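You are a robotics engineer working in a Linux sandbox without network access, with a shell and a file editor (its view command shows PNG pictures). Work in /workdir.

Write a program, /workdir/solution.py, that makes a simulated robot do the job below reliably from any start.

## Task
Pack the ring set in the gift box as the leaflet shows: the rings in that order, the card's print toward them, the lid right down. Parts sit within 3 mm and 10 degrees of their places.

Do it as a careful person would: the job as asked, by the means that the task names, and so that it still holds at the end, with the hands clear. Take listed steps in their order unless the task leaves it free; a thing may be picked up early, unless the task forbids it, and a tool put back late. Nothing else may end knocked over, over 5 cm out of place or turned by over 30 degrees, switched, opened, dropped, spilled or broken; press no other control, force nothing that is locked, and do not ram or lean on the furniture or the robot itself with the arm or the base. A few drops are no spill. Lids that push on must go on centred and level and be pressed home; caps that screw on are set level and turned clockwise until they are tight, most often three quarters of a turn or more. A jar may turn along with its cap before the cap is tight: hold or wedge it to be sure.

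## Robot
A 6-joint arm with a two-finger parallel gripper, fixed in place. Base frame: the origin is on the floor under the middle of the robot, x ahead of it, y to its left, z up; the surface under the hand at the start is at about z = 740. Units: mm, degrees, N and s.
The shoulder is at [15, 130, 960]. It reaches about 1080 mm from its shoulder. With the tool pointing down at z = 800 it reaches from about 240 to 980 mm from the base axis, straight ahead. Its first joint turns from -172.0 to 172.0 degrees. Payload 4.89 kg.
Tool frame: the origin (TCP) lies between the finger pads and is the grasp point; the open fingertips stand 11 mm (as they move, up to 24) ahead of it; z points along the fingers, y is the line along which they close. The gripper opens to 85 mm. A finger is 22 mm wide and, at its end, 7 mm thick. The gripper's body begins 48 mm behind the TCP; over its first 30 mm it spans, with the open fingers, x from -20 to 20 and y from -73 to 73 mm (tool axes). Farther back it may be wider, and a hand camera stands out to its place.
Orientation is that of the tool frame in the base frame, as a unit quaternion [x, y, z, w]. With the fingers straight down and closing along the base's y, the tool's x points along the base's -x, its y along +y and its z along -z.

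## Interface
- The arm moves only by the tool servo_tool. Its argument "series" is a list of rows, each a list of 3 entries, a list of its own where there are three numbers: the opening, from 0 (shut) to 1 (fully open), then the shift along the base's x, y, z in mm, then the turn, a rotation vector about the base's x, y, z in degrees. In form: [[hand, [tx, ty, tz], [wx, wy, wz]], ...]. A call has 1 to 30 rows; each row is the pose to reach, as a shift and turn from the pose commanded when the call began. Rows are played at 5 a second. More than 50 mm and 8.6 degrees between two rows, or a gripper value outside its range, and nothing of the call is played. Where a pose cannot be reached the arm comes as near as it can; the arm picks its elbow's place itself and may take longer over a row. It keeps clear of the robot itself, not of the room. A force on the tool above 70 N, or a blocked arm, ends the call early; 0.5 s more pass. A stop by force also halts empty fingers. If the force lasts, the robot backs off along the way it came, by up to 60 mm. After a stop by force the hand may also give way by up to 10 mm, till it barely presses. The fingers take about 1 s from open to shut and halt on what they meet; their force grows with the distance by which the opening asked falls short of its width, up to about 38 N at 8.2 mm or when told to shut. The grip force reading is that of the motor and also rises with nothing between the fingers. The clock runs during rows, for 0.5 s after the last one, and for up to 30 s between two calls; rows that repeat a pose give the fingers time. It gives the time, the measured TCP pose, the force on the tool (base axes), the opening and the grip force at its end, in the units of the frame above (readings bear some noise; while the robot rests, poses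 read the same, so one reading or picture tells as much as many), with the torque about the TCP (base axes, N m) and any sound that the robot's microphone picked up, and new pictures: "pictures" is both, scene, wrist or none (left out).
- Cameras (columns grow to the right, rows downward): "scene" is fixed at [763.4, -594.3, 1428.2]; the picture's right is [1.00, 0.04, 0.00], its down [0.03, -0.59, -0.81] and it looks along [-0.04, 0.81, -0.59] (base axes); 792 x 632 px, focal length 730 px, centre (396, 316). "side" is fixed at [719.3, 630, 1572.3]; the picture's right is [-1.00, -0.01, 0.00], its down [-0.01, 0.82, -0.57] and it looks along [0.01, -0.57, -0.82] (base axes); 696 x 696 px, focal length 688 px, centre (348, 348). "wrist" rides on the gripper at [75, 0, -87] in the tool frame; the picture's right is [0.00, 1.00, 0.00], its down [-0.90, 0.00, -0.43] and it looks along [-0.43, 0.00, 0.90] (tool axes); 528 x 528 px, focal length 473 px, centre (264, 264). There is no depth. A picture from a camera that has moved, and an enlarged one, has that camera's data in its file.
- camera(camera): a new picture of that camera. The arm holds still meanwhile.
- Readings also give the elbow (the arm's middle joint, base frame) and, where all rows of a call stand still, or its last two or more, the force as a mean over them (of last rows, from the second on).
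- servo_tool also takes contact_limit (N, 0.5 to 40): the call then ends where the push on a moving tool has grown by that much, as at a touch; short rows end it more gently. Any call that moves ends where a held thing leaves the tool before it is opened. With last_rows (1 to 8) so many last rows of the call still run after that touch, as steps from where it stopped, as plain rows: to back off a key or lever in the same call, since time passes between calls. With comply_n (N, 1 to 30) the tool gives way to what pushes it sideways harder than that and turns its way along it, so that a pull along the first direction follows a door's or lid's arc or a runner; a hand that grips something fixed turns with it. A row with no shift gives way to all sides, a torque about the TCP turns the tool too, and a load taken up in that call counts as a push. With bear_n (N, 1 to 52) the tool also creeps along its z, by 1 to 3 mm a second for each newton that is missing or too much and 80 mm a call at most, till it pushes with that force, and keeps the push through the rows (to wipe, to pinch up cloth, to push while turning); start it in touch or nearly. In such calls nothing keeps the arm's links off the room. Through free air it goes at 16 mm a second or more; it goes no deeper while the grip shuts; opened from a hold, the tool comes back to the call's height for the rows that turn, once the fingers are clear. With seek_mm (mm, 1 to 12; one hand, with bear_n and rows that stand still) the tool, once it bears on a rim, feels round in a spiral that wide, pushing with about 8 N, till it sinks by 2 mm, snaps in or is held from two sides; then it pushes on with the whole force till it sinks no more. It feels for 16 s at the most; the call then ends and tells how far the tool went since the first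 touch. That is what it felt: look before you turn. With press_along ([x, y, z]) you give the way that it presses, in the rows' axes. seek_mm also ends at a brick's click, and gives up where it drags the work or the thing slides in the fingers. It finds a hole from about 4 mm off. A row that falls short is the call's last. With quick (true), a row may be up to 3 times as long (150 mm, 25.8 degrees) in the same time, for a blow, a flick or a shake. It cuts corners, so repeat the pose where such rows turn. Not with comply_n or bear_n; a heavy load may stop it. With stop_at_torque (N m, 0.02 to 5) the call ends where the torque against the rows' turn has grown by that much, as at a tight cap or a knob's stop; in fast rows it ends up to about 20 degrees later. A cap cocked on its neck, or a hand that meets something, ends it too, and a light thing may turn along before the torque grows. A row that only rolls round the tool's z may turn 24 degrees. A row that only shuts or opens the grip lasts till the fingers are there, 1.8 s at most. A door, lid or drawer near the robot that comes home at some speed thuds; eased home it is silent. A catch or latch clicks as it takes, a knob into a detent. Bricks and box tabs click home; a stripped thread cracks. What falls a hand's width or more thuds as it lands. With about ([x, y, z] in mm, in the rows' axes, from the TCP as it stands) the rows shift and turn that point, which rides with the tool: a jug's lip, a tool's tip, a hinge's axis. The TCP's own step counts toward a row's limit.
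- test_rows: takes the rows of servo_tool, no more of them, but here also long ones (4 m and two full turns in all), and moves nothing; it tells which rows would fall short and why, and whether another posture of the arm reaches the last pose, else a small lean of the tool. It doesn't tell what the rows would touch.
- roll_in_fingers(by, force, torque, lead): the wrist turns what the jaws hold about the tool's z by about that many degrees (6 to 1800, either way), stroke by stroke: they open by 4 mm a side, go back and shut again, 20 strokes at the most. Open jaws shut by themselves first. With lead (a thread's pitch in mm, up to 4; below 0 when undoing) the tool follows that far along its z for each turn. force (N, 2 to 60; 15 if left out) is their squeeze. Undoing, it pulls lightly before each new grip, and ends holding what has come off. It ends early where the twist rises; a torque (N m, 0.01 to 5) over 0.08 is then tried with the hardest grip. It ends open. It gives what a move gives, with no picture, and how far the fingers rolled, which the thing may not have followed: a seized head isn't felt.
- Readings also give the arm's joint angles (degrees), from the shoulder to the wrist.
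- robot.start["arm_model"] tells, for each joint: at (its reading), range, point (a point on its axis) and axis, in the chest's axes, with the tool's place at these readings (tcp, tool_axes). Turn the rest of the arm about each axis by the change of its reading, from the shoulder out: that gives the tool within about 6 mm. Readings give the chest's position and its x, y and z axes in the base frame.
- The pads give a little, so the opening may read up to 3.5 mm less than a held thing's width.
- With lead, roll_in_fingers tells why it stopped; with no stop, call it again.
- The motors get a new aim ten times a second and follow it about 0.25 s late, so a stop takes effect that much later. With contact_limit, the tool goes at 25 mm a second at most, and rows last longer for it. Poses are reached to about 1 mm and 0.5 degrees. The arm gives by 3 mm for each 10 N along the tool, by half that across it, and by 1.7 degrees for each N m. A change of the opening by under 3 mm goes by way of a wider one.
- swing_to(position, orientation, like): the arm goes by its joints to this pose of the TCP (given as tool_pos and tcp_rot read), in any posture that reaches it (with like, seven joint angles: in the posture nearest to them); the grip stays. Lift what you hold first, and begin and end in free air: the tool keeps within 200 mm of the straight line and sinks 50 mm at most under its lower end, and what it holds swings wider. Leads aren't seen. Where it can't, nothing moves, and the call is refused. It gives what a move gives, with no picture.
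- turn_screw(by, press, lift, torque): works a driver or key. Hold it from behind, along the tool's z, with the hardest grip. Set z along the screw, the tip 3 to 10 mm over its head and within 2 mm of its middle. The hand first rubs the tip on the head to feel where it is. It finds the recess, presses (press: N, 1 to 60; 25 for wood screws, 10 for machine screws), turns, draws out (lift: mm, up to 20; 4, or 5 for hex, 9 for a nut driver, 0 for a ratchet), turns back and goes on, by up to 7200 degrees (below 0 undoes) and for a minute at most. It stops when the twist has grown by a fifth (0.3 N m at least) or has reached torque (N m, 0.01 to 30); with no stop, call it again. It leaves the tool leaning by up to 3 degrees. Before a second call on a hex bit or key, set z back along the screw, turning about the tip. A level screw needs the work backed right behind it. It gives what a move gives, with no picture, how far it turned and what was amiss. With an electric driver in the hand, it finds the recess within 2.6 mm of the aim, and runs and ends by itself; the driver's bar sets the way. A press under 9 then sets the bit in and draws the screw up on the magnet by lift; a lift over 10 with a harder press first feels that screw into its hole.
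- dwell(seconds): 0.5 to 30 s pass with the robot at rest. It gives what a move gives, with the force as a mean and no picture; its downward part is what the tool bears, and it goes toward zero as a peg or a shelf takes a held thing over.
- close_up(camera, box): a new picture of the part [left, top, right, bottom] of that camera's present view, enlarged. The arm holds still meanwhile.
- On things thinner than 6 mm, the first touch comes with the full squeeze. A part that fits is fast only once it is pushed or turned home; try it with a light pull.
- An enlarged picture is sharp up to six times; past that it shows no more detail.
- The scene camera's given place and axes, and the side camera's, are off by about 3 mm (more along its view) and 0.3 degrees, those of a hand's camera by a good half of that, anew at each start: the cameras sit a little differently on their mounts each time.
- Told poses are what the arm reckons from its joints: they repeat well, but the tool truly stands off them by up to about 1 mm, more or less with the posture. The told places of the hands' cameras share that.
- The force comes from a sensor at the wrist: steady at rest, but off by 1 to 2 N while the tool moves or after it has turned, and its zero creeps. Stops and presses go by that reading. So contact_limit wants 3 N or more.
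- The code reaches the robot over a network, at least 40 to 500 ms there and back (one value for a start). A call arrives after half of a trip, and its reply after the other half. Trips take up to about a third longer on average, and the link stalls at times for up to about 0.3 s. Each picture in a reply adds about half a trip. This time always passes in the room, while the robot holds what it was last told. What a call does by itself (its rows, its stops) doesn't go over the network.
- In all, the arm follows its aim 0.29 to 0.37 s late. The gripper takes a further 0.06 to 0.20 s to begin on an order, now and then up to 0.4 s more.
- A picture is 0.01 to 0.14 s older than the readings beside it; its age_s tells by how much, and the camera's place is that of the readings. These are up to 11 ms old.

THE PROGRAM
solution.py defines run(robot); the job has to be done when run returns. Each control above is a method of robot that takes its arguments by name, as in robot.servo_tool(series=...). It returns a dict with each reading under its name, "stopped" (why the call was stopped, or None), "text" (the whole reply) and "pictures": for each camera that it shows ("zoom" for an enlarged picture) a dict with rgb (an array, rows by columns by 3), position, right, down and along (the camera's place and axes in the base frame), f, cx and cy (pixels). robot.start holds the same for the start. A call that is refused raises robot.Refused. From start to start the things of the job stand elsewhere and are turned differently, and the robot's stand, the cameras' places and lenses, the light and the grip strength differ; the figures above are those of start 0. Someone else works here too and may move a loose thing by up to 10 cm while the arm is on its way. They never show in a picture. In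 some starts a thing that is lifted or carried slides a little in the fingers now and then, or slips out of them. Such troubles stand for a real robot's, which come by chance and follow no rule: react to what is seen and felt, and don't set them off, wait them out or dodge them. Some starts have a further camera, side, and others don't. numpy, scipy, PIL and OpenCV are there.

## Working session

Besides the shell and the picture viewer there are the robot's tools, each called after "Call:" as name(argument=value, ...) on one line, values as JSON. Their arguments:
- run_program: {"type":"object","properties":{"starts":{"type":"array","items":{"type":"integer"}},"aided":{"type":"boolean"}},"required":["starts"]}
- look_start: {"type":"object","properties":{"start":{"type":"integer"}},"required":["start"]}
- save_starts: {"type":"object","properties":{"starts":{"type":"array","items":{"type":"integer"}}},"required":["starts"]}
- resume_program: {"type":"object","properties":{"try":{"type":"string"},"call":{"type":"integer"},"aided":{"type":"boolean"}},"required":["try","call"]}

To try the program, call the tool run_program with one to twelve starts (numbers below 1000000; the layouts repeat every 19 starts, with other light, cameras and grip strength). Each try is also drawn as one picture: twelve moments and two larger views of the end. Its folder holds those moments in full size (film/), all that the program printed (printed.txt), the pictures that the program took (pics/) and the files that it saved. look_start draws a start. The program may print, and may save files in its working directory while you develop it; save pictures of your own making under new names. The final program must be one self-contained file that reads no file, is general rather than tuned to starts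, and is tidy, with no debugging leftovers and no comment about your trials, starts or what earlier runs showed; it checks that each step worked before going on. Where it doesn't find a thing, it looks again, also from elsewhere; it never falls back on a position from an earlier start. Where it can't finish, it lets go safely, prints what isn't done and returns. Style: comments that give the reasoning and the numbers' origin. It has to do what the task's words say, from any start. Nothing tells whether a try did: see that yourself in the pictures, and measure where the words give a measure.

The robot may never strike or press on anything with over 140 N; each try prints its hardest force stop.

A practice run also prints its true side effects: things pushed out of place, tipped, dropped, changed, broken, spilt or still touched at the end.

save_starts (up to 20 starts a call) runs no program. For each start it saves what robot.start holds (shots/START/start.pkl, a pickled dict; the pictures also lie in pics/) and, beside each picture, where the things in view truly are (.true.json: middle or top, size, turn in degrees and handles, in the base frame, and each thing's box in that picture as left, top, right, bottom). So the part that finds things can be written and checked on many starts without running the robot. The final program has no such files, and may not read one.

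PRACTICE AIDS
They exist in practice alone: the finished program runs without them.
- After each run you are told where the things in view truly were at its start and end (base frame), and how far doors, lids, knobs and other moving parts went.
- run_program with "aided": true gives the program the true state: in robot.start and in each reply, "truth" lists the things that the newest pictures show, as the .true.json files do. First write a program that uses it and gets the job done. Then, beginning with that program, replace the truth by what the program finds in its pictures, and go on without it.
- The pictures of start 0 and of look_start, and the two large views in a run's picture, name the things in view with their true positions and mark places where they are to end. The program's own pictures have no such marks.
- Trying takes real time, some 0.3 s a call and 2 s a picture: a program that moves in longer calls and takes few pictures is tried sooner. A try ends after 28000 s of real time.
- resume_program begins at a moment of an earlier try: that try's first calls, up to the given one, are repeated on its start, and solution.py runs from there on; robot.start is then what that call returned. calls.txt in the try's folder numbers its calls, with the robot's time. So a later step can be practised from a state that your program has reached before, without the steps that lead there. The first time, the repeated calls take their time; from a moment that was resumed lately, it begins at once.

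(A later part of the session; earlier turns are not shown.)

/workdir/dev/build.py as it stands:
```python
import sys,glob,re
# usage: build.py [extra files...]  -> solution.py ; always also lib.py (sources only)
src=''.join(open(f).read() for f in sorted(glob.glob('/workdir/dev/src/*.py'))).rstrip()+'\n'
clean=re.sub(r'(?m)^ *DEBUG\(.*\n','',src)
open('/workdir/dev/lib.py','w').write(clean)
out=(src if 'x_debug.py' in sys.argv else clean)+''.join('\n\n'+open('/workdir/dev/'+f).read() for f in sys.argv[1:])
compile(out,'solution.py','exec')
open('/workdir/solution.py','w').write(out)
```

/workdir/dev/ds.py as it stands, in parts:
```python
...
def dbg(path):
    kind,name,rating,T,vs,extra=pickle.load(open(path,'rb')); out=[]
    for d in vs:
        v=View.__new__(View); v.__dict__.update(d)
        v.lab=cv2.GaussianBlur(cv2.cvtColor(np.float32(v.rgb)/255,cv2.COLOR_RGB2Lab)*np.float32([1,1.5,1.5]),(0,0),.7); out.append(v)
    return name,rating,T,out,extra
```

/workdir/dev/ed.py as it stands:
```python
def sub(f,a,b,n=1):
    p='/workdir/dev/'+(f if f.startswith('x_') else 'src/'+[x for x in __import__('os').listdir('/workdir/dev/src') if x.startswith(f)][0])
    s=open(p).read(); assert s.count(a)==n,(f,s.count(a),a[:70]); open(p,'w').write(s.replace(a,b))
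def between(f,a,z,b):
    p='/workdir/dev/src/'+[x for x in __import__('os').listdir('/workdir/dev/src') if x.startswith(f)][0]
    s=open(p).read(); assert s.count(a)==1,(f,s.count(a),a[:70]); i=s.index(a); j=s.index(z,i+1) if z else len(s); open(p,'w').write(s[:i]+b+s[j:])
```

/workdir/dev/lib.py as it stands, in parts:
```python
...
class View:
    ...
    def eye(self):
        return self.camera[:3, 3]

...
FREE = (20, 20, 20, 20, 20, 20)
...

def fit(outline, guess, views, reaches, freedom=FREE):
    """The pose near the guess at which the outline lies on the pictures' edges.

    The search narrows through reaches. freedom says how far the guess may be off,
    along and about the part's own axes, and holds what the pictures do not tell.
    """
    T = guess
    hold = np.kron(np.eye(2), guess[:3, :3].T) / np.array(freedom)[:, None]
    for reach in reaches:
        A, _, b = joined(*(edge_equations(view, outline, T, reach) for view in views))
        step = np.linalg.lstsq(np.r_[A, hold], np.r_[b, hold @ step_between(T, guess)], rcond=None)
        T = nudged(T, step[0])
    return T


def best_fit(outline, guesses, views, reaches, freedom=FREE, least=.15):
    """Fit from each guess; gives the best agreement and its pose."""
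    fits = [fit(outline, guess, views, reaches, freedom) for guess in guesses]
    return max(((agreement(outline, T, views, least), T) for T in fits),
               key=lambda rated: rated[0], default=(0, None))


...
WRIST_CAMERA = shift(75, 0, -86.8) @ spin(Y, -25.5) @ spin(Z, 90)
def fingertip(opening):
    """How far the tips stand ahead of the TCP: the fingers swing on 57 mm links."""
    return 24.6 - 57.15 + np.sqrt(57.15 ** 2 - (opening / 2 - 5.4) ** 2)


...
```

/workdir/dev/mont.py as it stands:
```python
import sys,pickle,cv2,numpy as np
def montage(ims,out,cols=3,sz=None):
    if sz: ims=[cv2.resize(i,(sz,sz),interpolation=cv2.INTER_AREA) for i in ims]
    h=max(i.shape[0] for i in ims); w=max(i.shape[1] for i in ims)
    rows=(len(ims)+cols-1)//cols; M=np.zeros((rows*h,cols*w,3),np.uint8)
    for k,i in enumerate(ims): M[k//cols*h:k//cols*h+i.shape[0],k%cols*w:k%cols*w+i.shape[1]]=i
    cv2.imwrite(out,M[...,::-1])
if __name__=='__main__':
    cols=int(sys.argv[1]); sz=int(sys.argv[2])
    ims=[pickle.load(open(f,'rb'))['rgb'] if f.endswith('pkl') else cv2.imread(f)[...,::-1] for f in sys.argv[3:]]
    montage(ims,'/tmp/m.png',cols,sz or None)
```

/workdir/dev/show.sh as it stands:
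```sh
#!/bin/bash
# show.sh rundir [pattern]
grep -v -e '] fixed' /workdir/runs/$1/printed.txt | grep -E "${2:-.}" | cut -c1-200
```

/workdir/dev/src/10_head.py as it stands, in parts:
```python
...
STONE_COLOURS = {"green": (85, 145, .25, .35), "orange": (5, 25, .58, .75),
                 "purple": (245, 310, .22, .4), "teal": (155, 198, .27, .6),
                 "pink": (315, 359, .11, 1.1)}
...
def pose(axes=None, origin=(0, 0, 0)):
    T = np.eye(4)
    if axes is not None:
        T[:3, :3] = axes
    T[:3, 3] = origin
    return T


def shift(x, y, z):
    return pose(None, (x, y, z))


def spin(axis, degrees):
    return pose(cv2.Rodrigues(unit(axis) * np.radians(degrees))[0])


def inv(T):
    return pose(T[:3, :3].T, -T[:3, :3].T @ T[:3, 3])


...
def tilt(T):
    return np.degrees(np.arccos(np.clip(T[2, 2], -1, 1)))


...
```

```bash
cd /workdir/dev && ./show.sh 012_start5 | head -120
```

```text
[27 44s] board 0.8986730359082444 [768.01 117.92 751.5 ] -45.0142307652067 w 84.7 0.1 F [0.4, -0.8, 0.5]
The leaflet's order: green, orange, purple, teal
[33 58s] stock pink w 84.7 0.2 F [0.3, -0.7, 0.0]
[37 67s] measure pink #1 0.79/2 at [626.5 167.2 771.7] yaw -44.4 tilt 1.0 TRUE [626.0, 167.0, 772.0] -45.0 0
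[39 72s] measure pink #2 0.77/3 at [626.6 167.2 771.4] yaw 135.2 tilt 0.9 TRUE [626.0, 167.0, 772.0] -45.0 0
[39 72s] stock pad w 84.7 0.1 F [-0.9, 1.3, -1.3]
[43 82s] measure pad #3 0.95/2 at [742.1 326.8 757.1] yaw 152.6 tilt 10.7 TRUE [742.0, 326.0, 758.0] 153.0 11
[43 82s] stock green w 84.7 0.0 F [-1.2, 1.9, -1.5]
[47 91s] measure green #4 0.93/2 at [688.9 174.6 765.3] yaw 85.8 tilt 0.2 TRUE [689.0, 174.0, 766.0] 86.0 0
[47 91s] stock orange w 84.7 0.1 F [-0.4, 0.9, -1.4]
[51 99s] measure orange #5 0.93/2 at [621.1 236.7 764.8] yaw 177.6 tilt 0.2 TRUE [621.0, 236.0, 766.0] 177.0 0
[51 99s] stock purple w 84.7 0.0 F [-0.1, -0.7, 0.3]
[55 107s] measure purple #6 0.95/2 at [664.9  51.5 753. ] yaw -78.2 tilt 0.5 TRUE [665.0, 51.0, 754.0] 102.0 0
[55 107s] stock teal w 84.7 0.0 F [-1.4, 1.8, -1.0]
[59 116s] measure teal #7 0.93/2 at [535.2 115.1 743.1] yaw 162.4 tilt 79.8 TRUE [535.0, 115.0, 744.0] -18.0 81
[59 116s] stock card w 84.7 0.0 F [-0.4, 0.3, -0.3]
[63 125s] expect card #8 0.83/2 at [821.1 -26.7 771.6] yaw -45.3 tilt 1.7 TRUE [821.0, -28.0, 771.0] -45.0 0 d [-0.16  0.29  1.1  -1.7   0.38 -0.26]
[63 125s] stock lid w 84.7 0.1 F [-0.8, 1.4, -1.0]
[67 143s] measure lid #9 0.95/2 at [999.8  39.9 769.1] yaw 51.2 tilt 10.8 TRUE [999.0, 39.0, 769.0] 51.0 11
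[71 154s] expect pad #10 0.94/2 at [742.  326.6 757.1] yaw 152.6 tilt 10.7 TRUE [742.0, 326.0, 758.0] 153.0 11 d [-0.06  0.26  0.07 -0.02 -0.08 -0.05]
[71 154s] home pad [-165.9    89.01   -9.54   -2.29  -14.87 -161.52] w 84.7 0.1 F [1.1, -2.7, 1.2]
[71 154s] plan pad 22 w 48.0 spare 16 cost 0 slants 11 0 goal [796.3  146.33 766.5 ]
[74 158s] last pad #11 0.93/1 at [741.8 326.7 757.1] yaw 152.6 tilt 10.5 TRUE [742.0, 326.0, 758.0] 153.0 11 d [ 0.26  0.08  0.08  0.   -0.    0.01]
[77 164s] gripped pad w 47.9 12.1 F [0.1, -0.7, 0.0]
[82 174s] target box #12 1.00/1 at [796.3 146.3 759.5] yaw -45.0 tilt 0.0 TRUE [796.0, 146.0, 760.0] -45.0 0 d [ 0.04  0.03  0.    0.    0.   -0.01]
[84 174s] held pad #13 0.96/3 at [796.1 146.3 788.5] yaw -45.1 tilt 0.5 TRUE [796.0, 146.0, 789.0] -45.0 0 d [-0.14 -0.04  0.08  0.14  0.31 -0.09]
[90 183s] settled 4 [-0.23 -0.42  0.  ] w 47.9 11.8 F [-0.1, 0.1, -0.4]
   [91] NOTE stopped in row 19: the force on the tool changed by as much as was ask {}
[91 187s] lowered pad [ 0.47  0.18 -0.38  0.21  0.16 -0.09] w 47.9 11.2 F [0.1, 0.4, 0.5]
[99 200s] expect pad #14 0.88/2 at [796.7 146.6 766.4] yaw -45.0 tilt 0.8 TRUE [797.0, 146.0, 767.0] -45.0 0 d [-0.01 -0.    0.29  0.72 -0.38  0.16]
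[99 200s] home pad [ 0.18  0.47 -0.27  0.21 -0.09  0.04] w 85.1 0.0 F [-0.2, 1.2, -0.4]
The pad is in its place.
[107 220s] stock card w 85.1 0.0 F [0.3, -1.3, 0.9]
[112 231s] expect card #15 0.90/2 at [821.1 -27.  771. ] yaw -44.9 tilt 0.7 TRUE [821.0, -28.0, 771.0] -45.0 0 d [ 0.22 -0.2  -0.58  2.26 -0.06  0.37]
[116 239s] expect green #16 0.93/2 at [688.8 174.7 765.4] yaw 86.3 tilt 0.7 TRUE [689.0, 174.0, 766.0] 86.0 0 d [ 0.08  0.18  0.1  -0.14  0.52  0.45]
[116 239s] home green [ 58.01  49.41 -14.39   0.19   0.72 -48.72] w 85.1 0.0 F [1.3, -0.8, 0.4]
[116 239s] plan green 4 w 11 spare 9 cost 0 slants 1 0 goal [764.71 168.61 776.63]
[119 245s] last green #17 0.94/1 at [688.8 174.5 765.4] yaw 86.3 tilt 0.7 TRUE [689.0, 174.0, 766.0] 86.0 0 d [-0.18 -0.1  -0.03  0.   -0.    0.  ]
[122 250s] gripped green w 11.0 12.9 F [0.0, -0.3, 0.0]
[126 256s] target pad #18 0.97/1 at [796.8 146.5 766.2] yaw -45.0 tilt 0.2 TRUE [797.0, 146.0, 767.0] -45.0 0 d [ 0.08 -0.03  0.01  0.    0.   -0.02]
[128 256s] held green #19 0.80/3 at [764.4 168.6 800.7] yaw 135.0 tilt 0.8 TRUE [765.0, 168.0, 801.0] 135.0 1 d [ 0.08  0.24  0.36  0.64 -0.63 -0.15]
[130 261s] settled 0 [-0.1   0.05  0.  ] w 11.0 12.9 F [-0.1, 0.3, -0.5]
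   [131] NOTE stopped in row 18: the force on the tool changed by as much as was ask {}
[131 266s] lowered green [ 0.2  -0.05  0.23  0.11 -0.01 -0.06] w 11.0 12.9 F [0.7, 0.3, 1.0]
[139 279s] expect green #20 0.75/2 at [765.3 168.6 780.1] yaw 134.8 tilt 0.6 TRUE [765.0, 168.0, 781.0] 135.0 0 d [-0.24 -0.2  -0.01  0.55  0.38 -0.18]
[139 279s] measure green #21 0.76/2 at [766.7 170.4 780.6] yaw -51.5 tilt 14.9 TRUE [765.0, 168.0, 781.0] 135.0 0
[141 284s] expect green #22 0.78/3 at [765.2 168.5 780.2] yaw 134.6 tilt 0.6 TRUE [765.0, 168.0, 781.0] 135.0 0 d [-0.23 -0.11  0.13  0.68 -0.   -0.31]
[141 284s] home green [-0.45 -0.24  0.37  0.59 -0.07 -0.39] w 85.1 0.1 F [-1.3, 2.7, -1.6]
The green ring is in its place.
[148 298s] stock card w 85.1 0.0 F [-0.6, 1.5, -0.8]
[153 309s] expect card #23 0.91/2 at [821.1 -26.9 771. ] yaw -44.9 tilt 0.8 TRUE [821.0, -28.0, 771.0] -45.0 0 d [-0.04  0.09 -0.07  0.18  0.01  0.02]
[157 318s] expect orange #24 0.93/2 at [620.9 236.7 765.2] yaw 177.7 tilt 0.2 TRUE [621.0, 236.0, 766.0] 177.0 0 d [ 0.28 -0.01  0.45  0.   -0.02  0.11]
[157 318s] home orange [175.39  53.53 -14.61  -0.    -0.25  42.71] w 85.1 0.1 F [-0.3, 2.2, -1.5]
[157 318s] plan orange 2 w 11 spare 9 cost 0 slants 0 0 goal [782.75 150.59 776.63]
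[160 322s] last orange #25 0.95/1 at [621.  236.9 765.2] yaw 177.7 tilt 0.2 TRUE [621.0, 236.0, 766.0] 177.0 0 d [-0.07 -0.22  0.01 -0.   -0.   -0.01]
[163 328s] gripped orange w 11.0 11.5 F [-0.2, 0.3, 0.1]
[167 333s] target pad #26 0.90/1 at [796.9 146.6 766.2] yaw -45.0 tilt 0.2 TRUE [797.0, 146.0, 767.0] -45.0 0 d [ 0.06  0.14  0.01  0.    0.   -0.  ]
[169 333s] held orange #27 0.78/3 at [782.7 151.1 801. ] yaw 134.2 tilt 1.0 TRUE [783.0, 150.0, 801.0] 134.0 1 d [-0.05  0.29  0.46  0.87 -0.34 -0.75]
[175 344s] settled 4 [ 0.22  0.38 -0.  ] w 11.0 12.7 F [-0.2, -0.3, -0.3]
   [176] NOTE stopped in row 18: the force on the tool changed by as much as was ask {}
[176 348s] lowered orange [ 0.52 -0.12  0.21 -0.22  0.05  0.04] w 11.0 12.1 F [0.5, 0.4, 1.0]
[184 362s] expect orange #28 0.91/2 at [783.4 150.4 780. ] yaw 135.6 tilt 0.4 TRUE [783.0, 150.0, 781.0] 135.0 0 d [ 0.03 -0.04 -0.03 -0.38 -0.47  0.52]
[184 362s] home orange [-0.56 -0.36  0.19 -0.19 -0.35  0.56] w 85.1 0.0 F [-0.6, 1.5, -0.6]
The orange ring is in its place.
[192 381s] stock card w 85.1 0.1 F [1.1, -0.8, 0.6]
[197 392s] expect card #29 0.92/2 at [821.2 -26.9 770.8] yaw -44.9 tilt 0.8 TRUE [821.0, -28.0, 771.0] -45.0 0 d [-0.04  0.08 -0.12 -0.04  0.08 -0.01]
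[201 400s] expect purple #30 0.90/2 at [664.9  51.4 752.8] yaw -78.2 tilt 0.3 TRUE [665.0, 51.0, 754.0] 102.0 0 d [ 0.03 -0.04 -0.21 -0.12  0.74  0.01]
[201 400s] home purple [ -38.76 -153.46  -27.01    0.12    0.27  -33.2 ] w 85.1 0.1 F [-0.5, 1.5, -0.4]
[201 400s] plan purple 3 w 11 spare 9 cost 0 slants 0 0 goal [800.78 132.56 776.63]
[204 407s] last purple #31 0.94/1 at [665.   51.3 752.8] yaw -78.2 tilt 0.3 TRUE [665.0, 51.0, 754.0] 102.0 0 d [ 0.14  0.05  0.03  0.    0.   -0.  ]
[207 412s] gripped purple w 10.6 11.0 F [0.2, -0.4, 0.5]
[211 417s] target pad #32 0.92/1 at [796.8 146.4 766.2] yaw -45.0 tilt 0.2 TRUE [797.0, 146.0, 767.0] -45.0 0 d [ 0.15 -0.03  0.01  0.    0.   -0.  ]
[213 417s] held purple #33 0.81/3 at [800.2 132.8 801.9] yaw -46.1 tilt 0.4 TRUE [800.0, 132.0, 802.0] 135.0 1 d [-0.53  0.19  1.04  0.36 -0.03 -1.37]
[219 426s] settled 4 [-0.56 -0.84 -0.  ] w 10.6 11.2 F [-0.1, 0.1, 0.2]
   [220] NOTE stopped in row 18: the force on the tool changed by as much as was ask {}
[220 430s] lowered purple [-0.76 -1.04  0.09  0.05  0.18 -0.33] w 11.0 11.6 F [0.0, -1.2, 1.1]
[228 444s] expect purple #34 0.84/2 at [800.4 131.8 779.9] yaw -45.0 tilt 0.0 TRUE [800.0, 131.0, 781.0] 135.0 0 d [-0.01  0.51 -0.05  0.09 -0.18  0.27]
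[228 444s] home purple [ 0.24 -0.84  0.04 -0.01 -0.02 -0.06] w 85.1 0.1 F [-0.9, 0.6, -0.2]
The purple ring is in its place.
[236 464s] stock card w 85.1 0.1 F [0.7, -2.0, 0.6]
[241 475s] expect card #35 0.91/2 at [821.2 -27.1 770.9] yaw -44.9 tilt 0.5 TRUE [821.0, -28.0, 771.0] -45.0 0 d [ 0.18 -0.18  0.09 -0.26 -0.09  0.02]
[245 483s] expect teal #36 0.93/2 at [535.1 115.3 743.4] yaw 162.3 tilt 80.0 TRUE [535.0, 115.0, 744.0] -18.0 81 d [ 0.15  0.3   0.19  0.17 -0.02 -0.25]
[245 483s] home teal [199.78 202.84 -33.76  78.42  18.95  22.73] w 85.1 0.0 F [-0.2, -0.8, -0.2]
[245 483s] plan teal inf
[245 483s] plan teal inf
[245 483s] plan teal 15 w 20.8 spare 9 cost 12 slants 0 1 goal [739.71  61.36 755.14]
[248 497s] last teal #37 0.95/1 at [535.1 115.4 743.4] yaw 162.3 tilt 80.0 TRUE [535.0, 115.0, 744.0] -18.0 81 d [0.04 0.01 0.06 0.   0.   0.  ]
[251 502s] gripped teal w 20.9 12.3 F [0.4, 0.4, 0.2]
[254 508s] held teal #38 0.92/1 at [740.9  64.4 770.6] yaw 164.6 tilt 82.0 TRUE [741.0, 64.0, 771.0] -15.0 82 d [-0.02 -0.03  0.57  1.16 -0.23 -0.25]
[259 517s] settled 3 [-0.05 -0.28 -0.  ] w 20.9 13.1 F [0.0, -0.2, 0.3]
   [260] NOTE stopped in row 7: the force on the tool changed by as much as was aske {}
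[260 519s] lowered teal [-0.15 -0.58 -0.04 -0.49  0.21  0.12] w 20.9 13.0 F [0.4, 0.1, 0.3]
[268 532s] expect teal #39 0.98/2 at [740.3  63.7 755.6] yaw 165.3 tilt 81.3 TRUE [740.0, 63.0, 756.0] -15.0 81 d [-0.03  0.01  0.07 -0.24  0.16 -0.01]
[268 532s] home teal [ 18.    94.16 -21.48  79.27  21.38  24.98] w 85.1 0.0 F [-1.4, 1.7, -2.0]
[268 532s] plan teal inf
[268 532s] plan teal inf
[268 532s] plan teal 14 w 20.8 spare 9 cost 12 slants 1 1 goal [739.71  61.36 755.14]
[271 545s] last teal #40 0.98/1 at [740.4  63.7 755.8] yaw 165.3 tilt 81.3 TRUE [740.0, 63.0, 756.0] -15.0 81 d [-0.03  0.13  0.02 -0.    0.    0.  ]
[274 550s] gripped teal w 20.9 12.6 F [-0.5, 0.2, 0.1]
[277 555s] held teal #41 0.92/1 at [740.8  64.3 770.2] yaw 164.8 tilt 81.2 TRUE [741.0, 63.0, 770.0] -15.0 81 d [ 0.04 -0.26  0.03 -0.12 -0.46  0.18]
[279 558s] settled 0 [ 0.3  -0.07  0.  ] w 20.9 13.0 F [0.1, -0.6, -0.2]
   [280] NOTE stopped in row 7: the force on the tool changed by as much as was aske {}
[280 560s] lowered teal [-0.2  -0.37  0.37  0.28  0.15 -0.21] w 20.9 13.1 F [0.5, -0.7, 0.1]
[288 574s] expect teal #42 0.98/2 at [740.   63.9 755.8] yaw 165.1 tilt 80.9 TRUE [740.0, 63.0, 756.0] -15.0 81 d [ 0.14 -0.2  -0.34  0.11  0.36 -0.1 ]
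[288 574s] home teal [ 18.34  94.24 -21.38  78.9   21.17  24.93] w 85.1 0.0 F [-0.8, 1.6, -0.8]
[288 574s] plan teal inf
[288 574s] plan teal inf
[288 574s] plan teal 14 w 20.8 spare 9 cost 12 slants 1 1 goal [739.71  61.36 755.14]
[291 586s] last teal #43 0.97/1 at [740.2  64.  756. ] yaw 165.1 tilt 80.9 TRUE [740.0, 63.0, 756.0] -15.0 81 d [-0.18  0.2   0.13  0.   -0.   -0.  ]
[294 591s] gripped teal w 21.3 12.7 F [-0.6, -0.2, -0.2]
[297 596s] held teal #44 0.93/1 at [741.   64.3 770.4] yaw 164.9 tilt 80.8 TRUE [741.0, 63.0, 771.0] -15.0 81 d [ 0.02 -0.    0.3   0.05 -0.5   0.81]
[303 604s] settled 4 [-0.45 -0.   -0.  ] w 21.3 12.6 F [-0.1, 0.8, -0.2]
   [304] NOTE stopped in row 7: the force on the tool changed by as much as was aske {}
[304 606s] lowered teal [-0.45 -0.   -0.1  -0.04  0.27 -0.05] w 21.3 13.2 F [0.9, -0.5, 0.6]
[312 619s] expect teal #45 0.98/2 at [739.8  64.2 755.9] yaw 165.4 tilt 80.9 TRUE [740.0, 63.0, 756.0] -15.0 81 d [ 0.05  0.33 -0.19 -0.25  0.47 -0.  ]
[312 619s] home teal [ 18.67  94.17 -21.29  78.87  21.27  25.25] w 85.1 0.1 F [-0.7, 0.6, -0.9]
[312 619s] plan teal inf
[312 619s] plan teal inf
[312 619s] plan teal 14 w 20.8 spare 9 cost 12 slants 1 1 goal [739.71  61.36 755.14]
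[315 631s] last teal #46 0.97/1 at [740.1  64.2 756. ] yaw 165.4 tilt 80.9 TRUE [740.0, 63.0, 756.0] -15.0 81 d [-0.21  0.12  0.11  0.   -0.   -0.  ]
```

```bash
cd /workdir/dev && ./show.sh 012_start3 'purple|settled|NOTE' | head -70
```

```text
The leaflet's order: green, orange, purple, teal
[51 98s] stock purple w 84.6 0.1 F [-0.3, -3.0, 3.5]
[55 106s] measure purple #6 0.95/2 at [668.9 -97.4 752.4] yaw -14.9 tilt 0.2 TRUE [668.0, -97.0, 754.0] 165.0 0
[91 182s] settled 4 [0.63 0.34 0.  ] w 48.0 24.0 F [0.4, -0.4, -0.3]
   [92] NOTE stopped in row 7: the force on the tool changed by as much as was aske {}
[100 190s] settled 0 [-0.1   0.25 -0.  ] w 48.0 24.6 F [-0.3, 0.0, 0.6]
   [101] NOTE stopped in row 19: the force on the tool changed by as much as was ask {}
[135 258s] settled 0 [-0.12  0.05 -0.  ] w 10.9 24.8 F [0.3, -0.3, -0.1]
   [136] NOTE stopped in row 18: the force on the tool changed by as much as was ask {}
[178 336s] settled 4 [ 0.63 -0.18  0.  ] w 10.9 25.0 F [-0.1, 0.1, -0.7]
   [179] NOTE stopped in row 18: the force on the tool changed by as much as was ask {}
[204 391s] expect purple #29 0.94/2 at [668.8 -97.5 752.4] yaw -15.3 tilt 0.7 TRUE [668.0, -97.0, 754.0] 165.0 0 d [-0.11 -0.19  0.06  0.09  0.84 -0.31]
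[204 391s] home purple [ -31.26 -155.88  -26.73   -0.      0.76   29.75] w 85.0 0.1 F [-0.1, -1.7, 2.3]
[204 391s] plan purple 5 w 11 spare 9 cost 0 slants 1 0 goal [801.09  -9.4  775.96]
[208 400s] last purple #30 0.86/1 at [668.8 -97.6 752.4] yaw -15.3 tilt 0.7 TRUE [668.0, -97.0, 754.0] 165.0 0 d [ 0.03 -0.03  0.01 -0.    0.    0.  ]
[211 405s] gripped purple w 11.3 23.2 F [-0.6, 0.1, 0.0]
[217 410s] held purple #32 0.62/3 at [800.9  -8.9 799.2] yaw -44.1 tilt 1.5 TRUE [800.0, -10.0, 802.0] 136.0 6 d [-0.1  -0.13 -0.8   0.47  1.31  1.07]
[219 416s] settled 0 [-0.04  0.1  -0.  ] w 10.9 22.1 F [0.0, -0.1, -0.2]
   [220] NOTE stopped in row 8: the force on the tool changed by as much as was aske {}
[220 418s] lowered purple [ 0.16  0.1   9.87  0.08 -0.15  0.28] w 10.9 22.2 F [0.3, 0.2, 0.6]
[226 421s] held purple #34 0.59/3 at [801.1  -8.9 799.2] yaw -45.1 tilt 1.7 TRUE [800.0, -10.0, 802.0] 135.0 7 d [-0.48  0.07 -0.27  0.15  1.56  0.13]
[232 431s] settled 4 [ 0.93 -0.01  0.  ] w 10.9 22.6 F [0.0, 0.0, 1.1]
   [233] NOTE stopped in row 9: the force on the tool changed by as much as was aske {}
[233 433s] lowered purple [ 0.43 -0.41  9.26 -0.1  -0.06 -0.09] w 10.9 22.9 F [0.6, 0.2, 0.7]
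[239 436s] held purple #36 0.59/3 at [800.6  -8.8 800. ] yaw -45.0 tilt 0.8 TRUE [800.0, -10.0, 803.0] 134.0 8 d [-0.27  0.03 -0.28 -0.04  0.9   0.12]
[241 442s] settled 0 [-0.07  0.08 -0.  ] w 10.9 22.4 F [0.0, -0.1, 0.4]
   [242] NOTE stopped in row 9: the force on the tool changed by as much as was aske {}
[242 444s] lowered purple [-0.27  0.18  9.26  0.03  0.06  0.04] w 10.9 22.1 F [0.0, 0.0, 0.5]
[248 447s] held purple #38 0.57/3 at [801.2  -9.8 799.2] yaw -44.7 tilt 0.7 TRUE [800.0, -11.0, 803.0] 134.0 9 d [-0.18  0.18 -0.41  0.17  0.61  0.25]
[250 452s] settled 0 [0.01 0.13 0.  ] w 10.9 21.4 F [-0.1, 0.2, 0.1]
   [251] NOTE stopped in row 10: the force on the tool changed by as much as was ask {}
[251 455s] lowered purple [-0.09  0.03  8.81  0.13  0.19  0.29] w 10.9 22.0 F [0.6, 0.2, 0.8]
[257 458s] held purple #40 0.55/3 at [800.1  -8.9 798.9] yaw -45.4 tilt 0.9 TRUE [799.0, -11.0, 803.0] 134.0 10 d [-0.89  0.61 -0.57 -0.03  1.16 -0.32]
[263 468s] settled 4 [ 0.55 -0.04  0.  ] w 10.9 21.9 F [-0.2, 0.1, 0.4]
   [264] NOTE stopped in row 10: the force on the tool changed by as much as was ask {}
[264 471s] lowered purple [ 0.65  0.06  8.27 -0.    0.06  0.19] w 10.9 22.1 F [0.2, 0.2, 1.3]
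[270 474s] held purple #42 0.55/3 at [800.7  -9.6 799.5] yaw -45.2 tilt 0.8 TRUE [799.0, -12.0, 804.0] 134.0 11 d [-0.2   0.21 -0.31  0.44  0.71  0.26]
[276 484s] settled 4 [-0.62  0.07  0.  ] w 10.9 22.1 F [0.3, 0.2, 0.1]
   [277] NOTE stopped in row 10: the force on the tool changed by as much as was ask {}
[277 487s] lowered purple [-0.42 -0.23  8.08  0.2   0.01  0.45] w 10.9 21.9 F [0.0, -0.4, 0.8]
[283 490s] held purple #44 0.55/3 at [800.8  -9.7 799.7] yaw -45.3 tilt 1.3 TRUE [799.0, -12.0, 805.0] 134.0 12 d [-0.27  0.2   0.3   0.22  1.14 -0.09]
[285 495s] settled 0 [-0.13  0.38 -0.  ] w 10.9 21.9 F [-0.1, 0.1, 0.6]
   [286] NOTE stopped in row 11: the force on the tool changed by as much as was ask {}
[286 498s] lowered purple [ 0.07  0.68  7.66 -0.41 -0.18 -0.23] w 10.9 21.7 F [0.4, -0.4, 0.5]
   [287] NOTE stopped in row 9: the force on the tool changed by as much as was aske {}
[287 501s] pushed purple [ 1.27  0.68  6.36 -0.09 -0.31 -0.21] w 10.9 22.0 F [0.9, 0.3, 1.7]
[295 514s] expect purple #45 0.50/2 at [803.3  -8.4 785.8] yaw -46.5 tilt 0.8 TRUE [801.0, -9.0, 782.0] 137.0 81 d [ 0.22 -0.32  0.22  0.22  0.99 -1.28]
[295 514s] measure purple #46 0.94/2 at [801.9  -9.5 780.7] yaw 137.6 tilt 80.6 TRUE [801.0, -9.0, 782.0] 137.0 81
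[295 514s] home purple [-0.78  2.65  4.21 80.57  2.05  2.05] w 85.0 0.0 F [-0.3, -1.7, 1.7]
[295 514s] plan purple inf
[295 514s] plan purple inf
[295 514s] plan purple 53 w 27.4 spare 9 cost 30 slants 0 0 goal [739.64 -81.67 754.59]
[298 525s] last purple #47 0.94/1 at [802.1  -9.7 780.8] yaw 137.6 tilt 80.6 TRUE [801.0, -9.0, 782.0] 137.0 81 d [-0.34  0.15  0.   -0.    0.   -0.  ]
[301 530s] gripped purple w 27.3 23.6 F [0.0, 0.0, 0.0]
[304 535s] held purple #48 0.92/1 at [741.9 -79.5 770.2] yaw 134.7 tilt 81.0 TRUE [741.0, -79.0, 771.0] 135.0 81 d [-0.59 -0.19  0.16  0.41 -0.42 -0.27]
[306 538s] settled 0 [-0.17  0.28 -0.  ] w 27.3 24.1 F [-0.2, 0.0, 0.0]
   [307] NOTE stopped in row 7: the force on the tool changed by as much as was aske {}
[307 540s] lowered purple [-0.07 -0.02  0.08 -0.05 -0.14 -0.2 ] w 27.3 24.0 F [0.7, -0.4, 0.5]
[315 554s] expect purple #49 0.95/2 at [741.8 -79.3 755.1] yaw 134.8 tilt 80.1 TRUE [741.0, -79.0, 756.0] 135.0 81 d [ 0.18 -0.17  0.09 -0.82  0.04 -0.13]
[315 554s] home purple [ -7.49  94.48 -21.45  80.12   0.08  -0.35] w 85.0 0.2 F [-0.1, -1.6, 1.8]
[315 554s] plan purple inf
[315 554s] plan purple inf
[315 554s] plan purple 12 w 20.8 spare 9 cost 12 slants 0 1 goal [739.64 -81.67 754.59]
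[318 563s] last purple #50 0.92/1 at [741.9 -79.4 755.1] yaw 134.8 tilt 80.1 TRUE [741.0, -79.0, 756.0] 135.0 81 d [-0.1   0.02 -0.02  0.   -0.    0.  ]
[321 569s] gripped purple w 21.1 25.0 F [0.1, 0.0, -0.2]
[324 574s] held purple #51 0.89/1 at [741.5 -79.2 769.2] yaw 134.6 tilt 81.4 TRUE [741.0, -78.0, 771.0] 134.0 81 d [-0.02 -0.38  0.01  0.32 -0.28  0.49]
[326 577s] settled 0 [0.4 0.1 0. ] w 21.1 24.4 F [0.6, 0.0, -0.2]
   [327] NOTE stopped in row 7: the force on the tool changed by as much as was aske {}
[327 579s] lowered purple [ 0.5  -0.1  -0.6  -0.04  0.27  0.11] w 21.1 25.2 F [0.0, 0.1, 0.7]
[335 592s] expect purple #52 0.95/2 at [742.4 -79.  754.9] yaw 135.1 tilt 79.6 TRUE [742.0, -79.0, 756.0] 135.0 81 d [ 0.33  0.19  0.55 -1.6   0.11 -0.56]
```

```bash
cd /workdir/dev && cat > h1.py <<'EOF'
from ds import *
import re
for run in ('012_start3','012_start23','012_start5'):
    for l in open(f'../runs/{run}/printed.txt'):
        m=re.search(r'held (\w+) #(\d+) \S+/([23]) .*TRUE (.*) d \[',l)
        if not m or m[1] not in STONE_COLOURS: continue
        name,r,T,V,(guess,)=dbg(f'../runs/{run}/d{int(m[2]):03d}.pkl')
        aim=V[0].told@inv(WRIST_CAMERA)
        pivot=aim@shift(0,0,fingertip(11)-4.5)
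        t0=time.time(); out=[]
        for a in (-15,-10,-5,0,5,10,15):
            r2,T2=best_fit(ring_outline,[pivot@spin(X,a)@inv(pivot)@guess],V,(2,1.5,1,.7,.5),(.7,.7,.7,3,3,1.5))
            out.append('%.2f/%4.1f'%(r2,tilt(T2)))
        print(run,m[2],name,'%.2f'%r,' '.join(out),m[4],'%.1fs'%(time.time()-t0))
EOF
python3 h1.py
```

```text
012_start3 20 green 0.76 0.22/14.9 0.45/ 9.6 0.75/ 1.4 0.76/ 0.3 0.79/ 3.1 0.27/10.6 0.30/15.7 [765.0, 27.0, 801.0] 135.0 0 0.3s
012_start3 26 orange 0.80 0.26/13.6 0.44/ 9.8 0.80/ 1.5 0.80/ 0.3 0.79/ 3.0 0.35/10.4 0.29/15.2 [783.0, 9.0, 801.0] 135.0 0 0.3s
012_start3 32 purple 0.62 0.20/15.8 0.25/ 9.4 0.29/ 5.1 0.62/ 1.5 0.83/ 6.2 0.83/ 6.4 0.36/16.2 [800.0, -10.0, 802.0] 136.0 6 0.3s
012_start3 34 purple 0.59 0.20/16.2 0.27/ 8.8 0.46/ 3.8 0.59/ 1.7 0.81/ 6.8 0.51/10.6 0.52/15.2 [800.0, -10.0, 802.0] 135.0 7 0.3s
012_start3 36 purple 0.59 0.21/15.4 0.27/ 8.9 0.41/ 3.5 0.59/ 0.8 0.80/ 7.1 0.50/10.6 0.31/16.4 [800.0, -10.0, 803.0] 134.0 8 0.3s
012_start3 38 purple 0.57 0.23/16.8 0.25/ 8.5 0.53/ 0.8 0.57/ 0.7 0.78/ 6.8 0.46/10.3 0.32/14.8 [800.0, -11.0, 803.0] 134.0 9 0.3s
012_start3 40 purple 0.55 0.19/17.0 0.24/10.2 0.54/ 1.2 0.55/ 0.9 0.55/ 4.7 0.58/ 9.5 0.43/12.4 [799.0, -11.0, 803.0] 134.0 10 0.3s
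012_start3 42 purple 0.55 0.23/15.1 0.22/10.4 0.53/ 1.0 0.55/ 0.8 0.49/ 2.8 0.49/10.0 0.29/12.6 [799.0, -12.0, 804.0] 134.0 11 0.3s
012_start3 44 purple 0.55 0.17/14.3 0.23/10.6 0.54/ 0.9 0.55/ 1.3 0.44/ 3.3 0.43/11.0 0.16/14.1 [799.0, -12.0, 805.0] 134.0 12 0.3s
012_start23 25 green 0.76 0.22/15.7 0.30/ 9.5 0.32/ 4.3 0.76/ 1.3 0.78/ 1.6 0.28/11.4 0.20/14.4 [729.0, 132.0, 801.0] -45.0 1 0.3s
012_start23 32 orange 0.76 0.26/17.3 0.25/12.1 0.30/ 5.6 0.33/ 0.4 0.76/ 4.8 0.56/ 6.6 0.34/16.7 [747.0, 114.0, 802.0] 136.0 5 0.3s
012_start23 34 orange 0.79 0.23/15.8 0.28/ 9.4 0.70/ 0.5 0.79/ 1.1 0.76/ 1.8 0.32/10.8 0.32/12.0 [747.0, 114.0, 802.0] 136.0 1 0.3s
012_start23 39 purple 0.75 0.20/16.0 0.32/10.8 0.60/ 2.3 0.75/ 0.8 0.65/ 1.6 0.31/ 9.5 0.21/16.8 [765.0, 96.0, 801.0] -45.0 1 0.3s
012_start23 44 teal 0.83 0.26/14.2 0.30/ 8.4 0.35/ 4.5 0.83/ 2.9 0.83/ 3.0 0.31/ 9.7 0.21/15.0 [784.0, 78.0, 801.0] 134.0 2 0.3s
012_start5 19 green 0.80 0.32/12.8 0.33/ 9.6 0.80/ 1.2 0.80/ 0.8 0.61/ 2.9 0.32/ 9.6 0.26/16.7 [765.0, 168.0, 801.0] 135.0 1 0.3s
012_start5 27 orange 0.78 0.25/16.5 0.28/ 9.5 0.55/ 3.2 0.78/ 1.0 0.78/ 1.6 0.33/11.4 0.30/14.0 [783.0, 150.0, 801.0] 134.0 1 0.3s
012_start5 33 purple 0.81 0.22/15.9 0.30/10.3 0.57/ 3.5 0.81/ 0.4 0.37/ 3.6 0.33/11.3 0.31/13.3 [800.0, 132.0, 802.0] 135.0 1 0.3s
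```

```bash
cd /workdir/dev && cat > e_tmp.py <<'EOF'
from ed import *
sub('20','''def fit(outline, guess, views, reaches, freedom=FREE):
    """The pose near the guess at which the outline lies on the pictures' edges.

    The search narrows through reaches. freedom says how far the guess may be off,
    along and about the part's own axes, and holds what the pictures do not tell.
    """
    T = guess
    hold = np.kron(np.eye(2), guess[:3, :3].T) / np.array(freedom)[:, None]
''','''def fit(outline, guess, views, reaches, freedom=FREE, frame=None):
    """The pose near the guess at which the outline lies on the pictures' edges.

    The search narrows through reaches. freedom says how far the guess may be off, along
    and about the axes of frame (or its own), and holds what the pictures do not tell.
    """
    T, frame = guess, guess if frame is None else frame
    lever = np.eye(6)
    lever[:3, 3:] = np.radians(np.cross(np.eye(3), (frame - guess)[:3, 3])).T
    hold = np.kron(np.eye(2), frame[:3, :3].T) @ lever / np.array(freedom)[:, None]
''')
sub('20','''freedom=FREE, least=.15):
    """Fit from each guess; gives the best agreement and its pose."""
    fits = [fit(outline, guess, views, reaches, freedom) for guess in guesses]''','''freedom=FREE, frame=None, least=.15):
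    """Fit from each guess; gives the best agreement and its pose."""
    fits = [fit(outline, guess, views, reaches, freedom, frame) for guess in guesses]''')
EOF
python3 e_tmp.py; python3 build.py x_debug.py
sed -i "s/(.7,.7,.7,3,3,1.5))/(.7,.2,.7,6,3,1.5),pivot)/; s/out.append('%.2f\/%4.1f'%(r2,tilt(T2)))/out.append('%.2f\/%4.1f\/%5.2f'%(r2,tilt(T2),apply(inv(aim)@T2,-Z*10)[1]))/; s/(-15,-10,-5,0,5,10,15)/(-8,-4,0,4,8,12)/" h1.py; python3 h1.py
```

```text
012_start3 20 green 0.76 0.44/ 9.4/ 3.54 0.76/ 0.4/-0.06 0.76/ 0.8/-0.18 0.78/ 2.8/-0.75 0.43/10.2/-3.72 0.30/14.3/-5.63 [765.0, 27.0, 801.0] 135.0 0 0.2s
012_start3 26 orange 0.80 0.42/ 9.6/ 3.59 0.80/ 0.5/ 0.18 0.79/ 0.2/ 0.11 0.77/ 2.2/-0.60 0.47/10.3/-3.71 0.27/13.7/-5.32 [783.0, 9.0, 801.0] 135.0 0 0.2s
012_start3 32 purple 0.62 0.35/10.0/ 3.64 0.56/ 1.4/-0.01 0.61/ 1.0/-0.37 0.82/ 6.4/-2.60 0.83/ 6.5/-2.64 0.56/14.2/-5.51 [800.0, -10.0, 802.0] 136.0 6 0.2s
012_start3 34 purple 0.59 0.27/ 8.8/ 3.68 0.60/ 1.9/ 0.06 0.60/ 1.9/ 0.04 0.80/ 6.7/-2.72 0.82/ 7.2/-2.90 0.56/14.7/-5.81 [800.0, -10.0, 802.0] 135.0 7 0.2s
012_start3 36 purple 0.59 0.38/ 9.0/ 3.62 0.58/ 0.9/ 0.07 0.59/ 0.8/ 0.04 0.60/ 5.0/-1.91 0.82/ 7.9/-3.13 0.49/13.6/-5.37 [800.0, -10.0, 803.0] 134.0 8 0.2s
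012_start3 38 purple 0.57 0.41/ 8.9/ 3.52 0.57/ 1.0/ 0.27 0.57/ 1.0/ 0.26 0.50/ 3.8/-1.50 0.86/ 8.3/-3.35 0.50/13.0/-5.18 [800.0, -11.0, 803.0] 134.0 9 0.2s
012_start3 40 purple 0.55 0.25/ 8.3/ 3.63 0.54/ 2.9/ 1.09 0.55/ 2.9/ 1.04 0.48/ 4.3/-1.63 0.59/ 9.9/-4.03 0.58/10.1/-4.12 [799.0, -11.0, 803.0] 134.0 10 0.2s
012_start3 42 purple 0.55 0.35/ 7.1/ 3.71 0.55/ 1.0/ 1.15 0.55/ 0.9/ 1.14 0.46/ 1.8/ 0.16 0.52/11.6/-4.04 0.41/11.2/-4.13 [799.0, -12.0, 804.0] 134.0 11 0.2s
012_start3 44 purple 0.55 0.33/ 9.6/ 4.85 0.54/ 1.5/ 1.30 0.55/ 1.4/ 1.28 0.43/ 2.0/ 0.34 0.47/10.9/-3.73 0.43/11.3/-4.01 [799.0, -12.0, 805.0] 134.0 12 0.2s
012_start23 25 green 0.76 0.29/ 8.9/ 3.48 0.69/ 0.9/-0.49 0.76/ 1.8/-0.79 0.77/ 1.9/-0.81 0.36/ 6.2/-2.30 0.30/11.6/-4.58 [729.0, 132.0, 801.0] -45.0 1 0.2s
012_start23 32 orange 0.76 0.19/ 7.6/ 2.70 0.26/ 5.4/ 1.84 0.41/ 3.3/-1.44 0.76/ 5.6/-2.60 0.77/ 5.6/-2.62 0.48/ 8.7/-3.65 [747.0, 114.0, 802.0] 136.0 5 0.2s
012_start23 34 orange 0.79 0.27/ 9.2/ 1.25 0.78/ 0.9/-2.69 0.78/ 1.1/-2.78 0.77/ 1.4/-2.87 0.28/ 8.0/-5.31 0.30/11.3/-6.73 [747.0, 114.0, 802.0] 136.0 1 0.2s
012_start23 39 purple 0.75 0.32/10.5/ 3.95 0.75/ 1.0/-0.20 0.75/ 1.0/-0.31 0.75/ 1.2/-0.35 0.33/ 8.9/-3.52 0.31/10.1/-4.19 [765.0, 96.0, 801.0] -45.0 1 0.2s
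012_start23 44 teal 0.83 0.29/ 7.8/ 3.19 0.36/ 2.4/ 0.67 0.84/ 2.8/-0.95 0.84/ 2.9/-0.97 0.83/ 3.0/-1.06 0.31/12.2/-4.78 [784.0, 78.0, 801.0] 134.0 2 0.2s
012_start5 19 green 0.80 0.35/ 9.2/ 3.63 0.81/ 1.1/ 0.46 0.81/ 1.0/ 0.39 0.71/ 0.6/-0.15 0.33/ 8.8/-3.44 0.30/11.6/-4.52 [765.0, 168.0, 801.0] 135.0 1 0.2s
012_start5 27 orange 0.78 0.29/ 8.7/ 3.43 0.64/ 0.7/ 0.08 0.78/ 1.2/-0.50 0.78/ 1.4/-0.60 0.41/ 5.9/-2.43 0.32/12.0/-4.86 [783.0, 150.0, 801.0] 134.0 1 0.2s
012_start5 33 purple 0.81 0.36/ 7.3/ 2.64 0.65/ 2.4/ 0.78 0.80/ 0.6/ 0.28 0.76/ 0.4/ 0.10 0.30/ 9.3/-3.69 0.33/11.4/-4.58 [800.0, 132.0, 802.0] 135.0 1 0.2s
```

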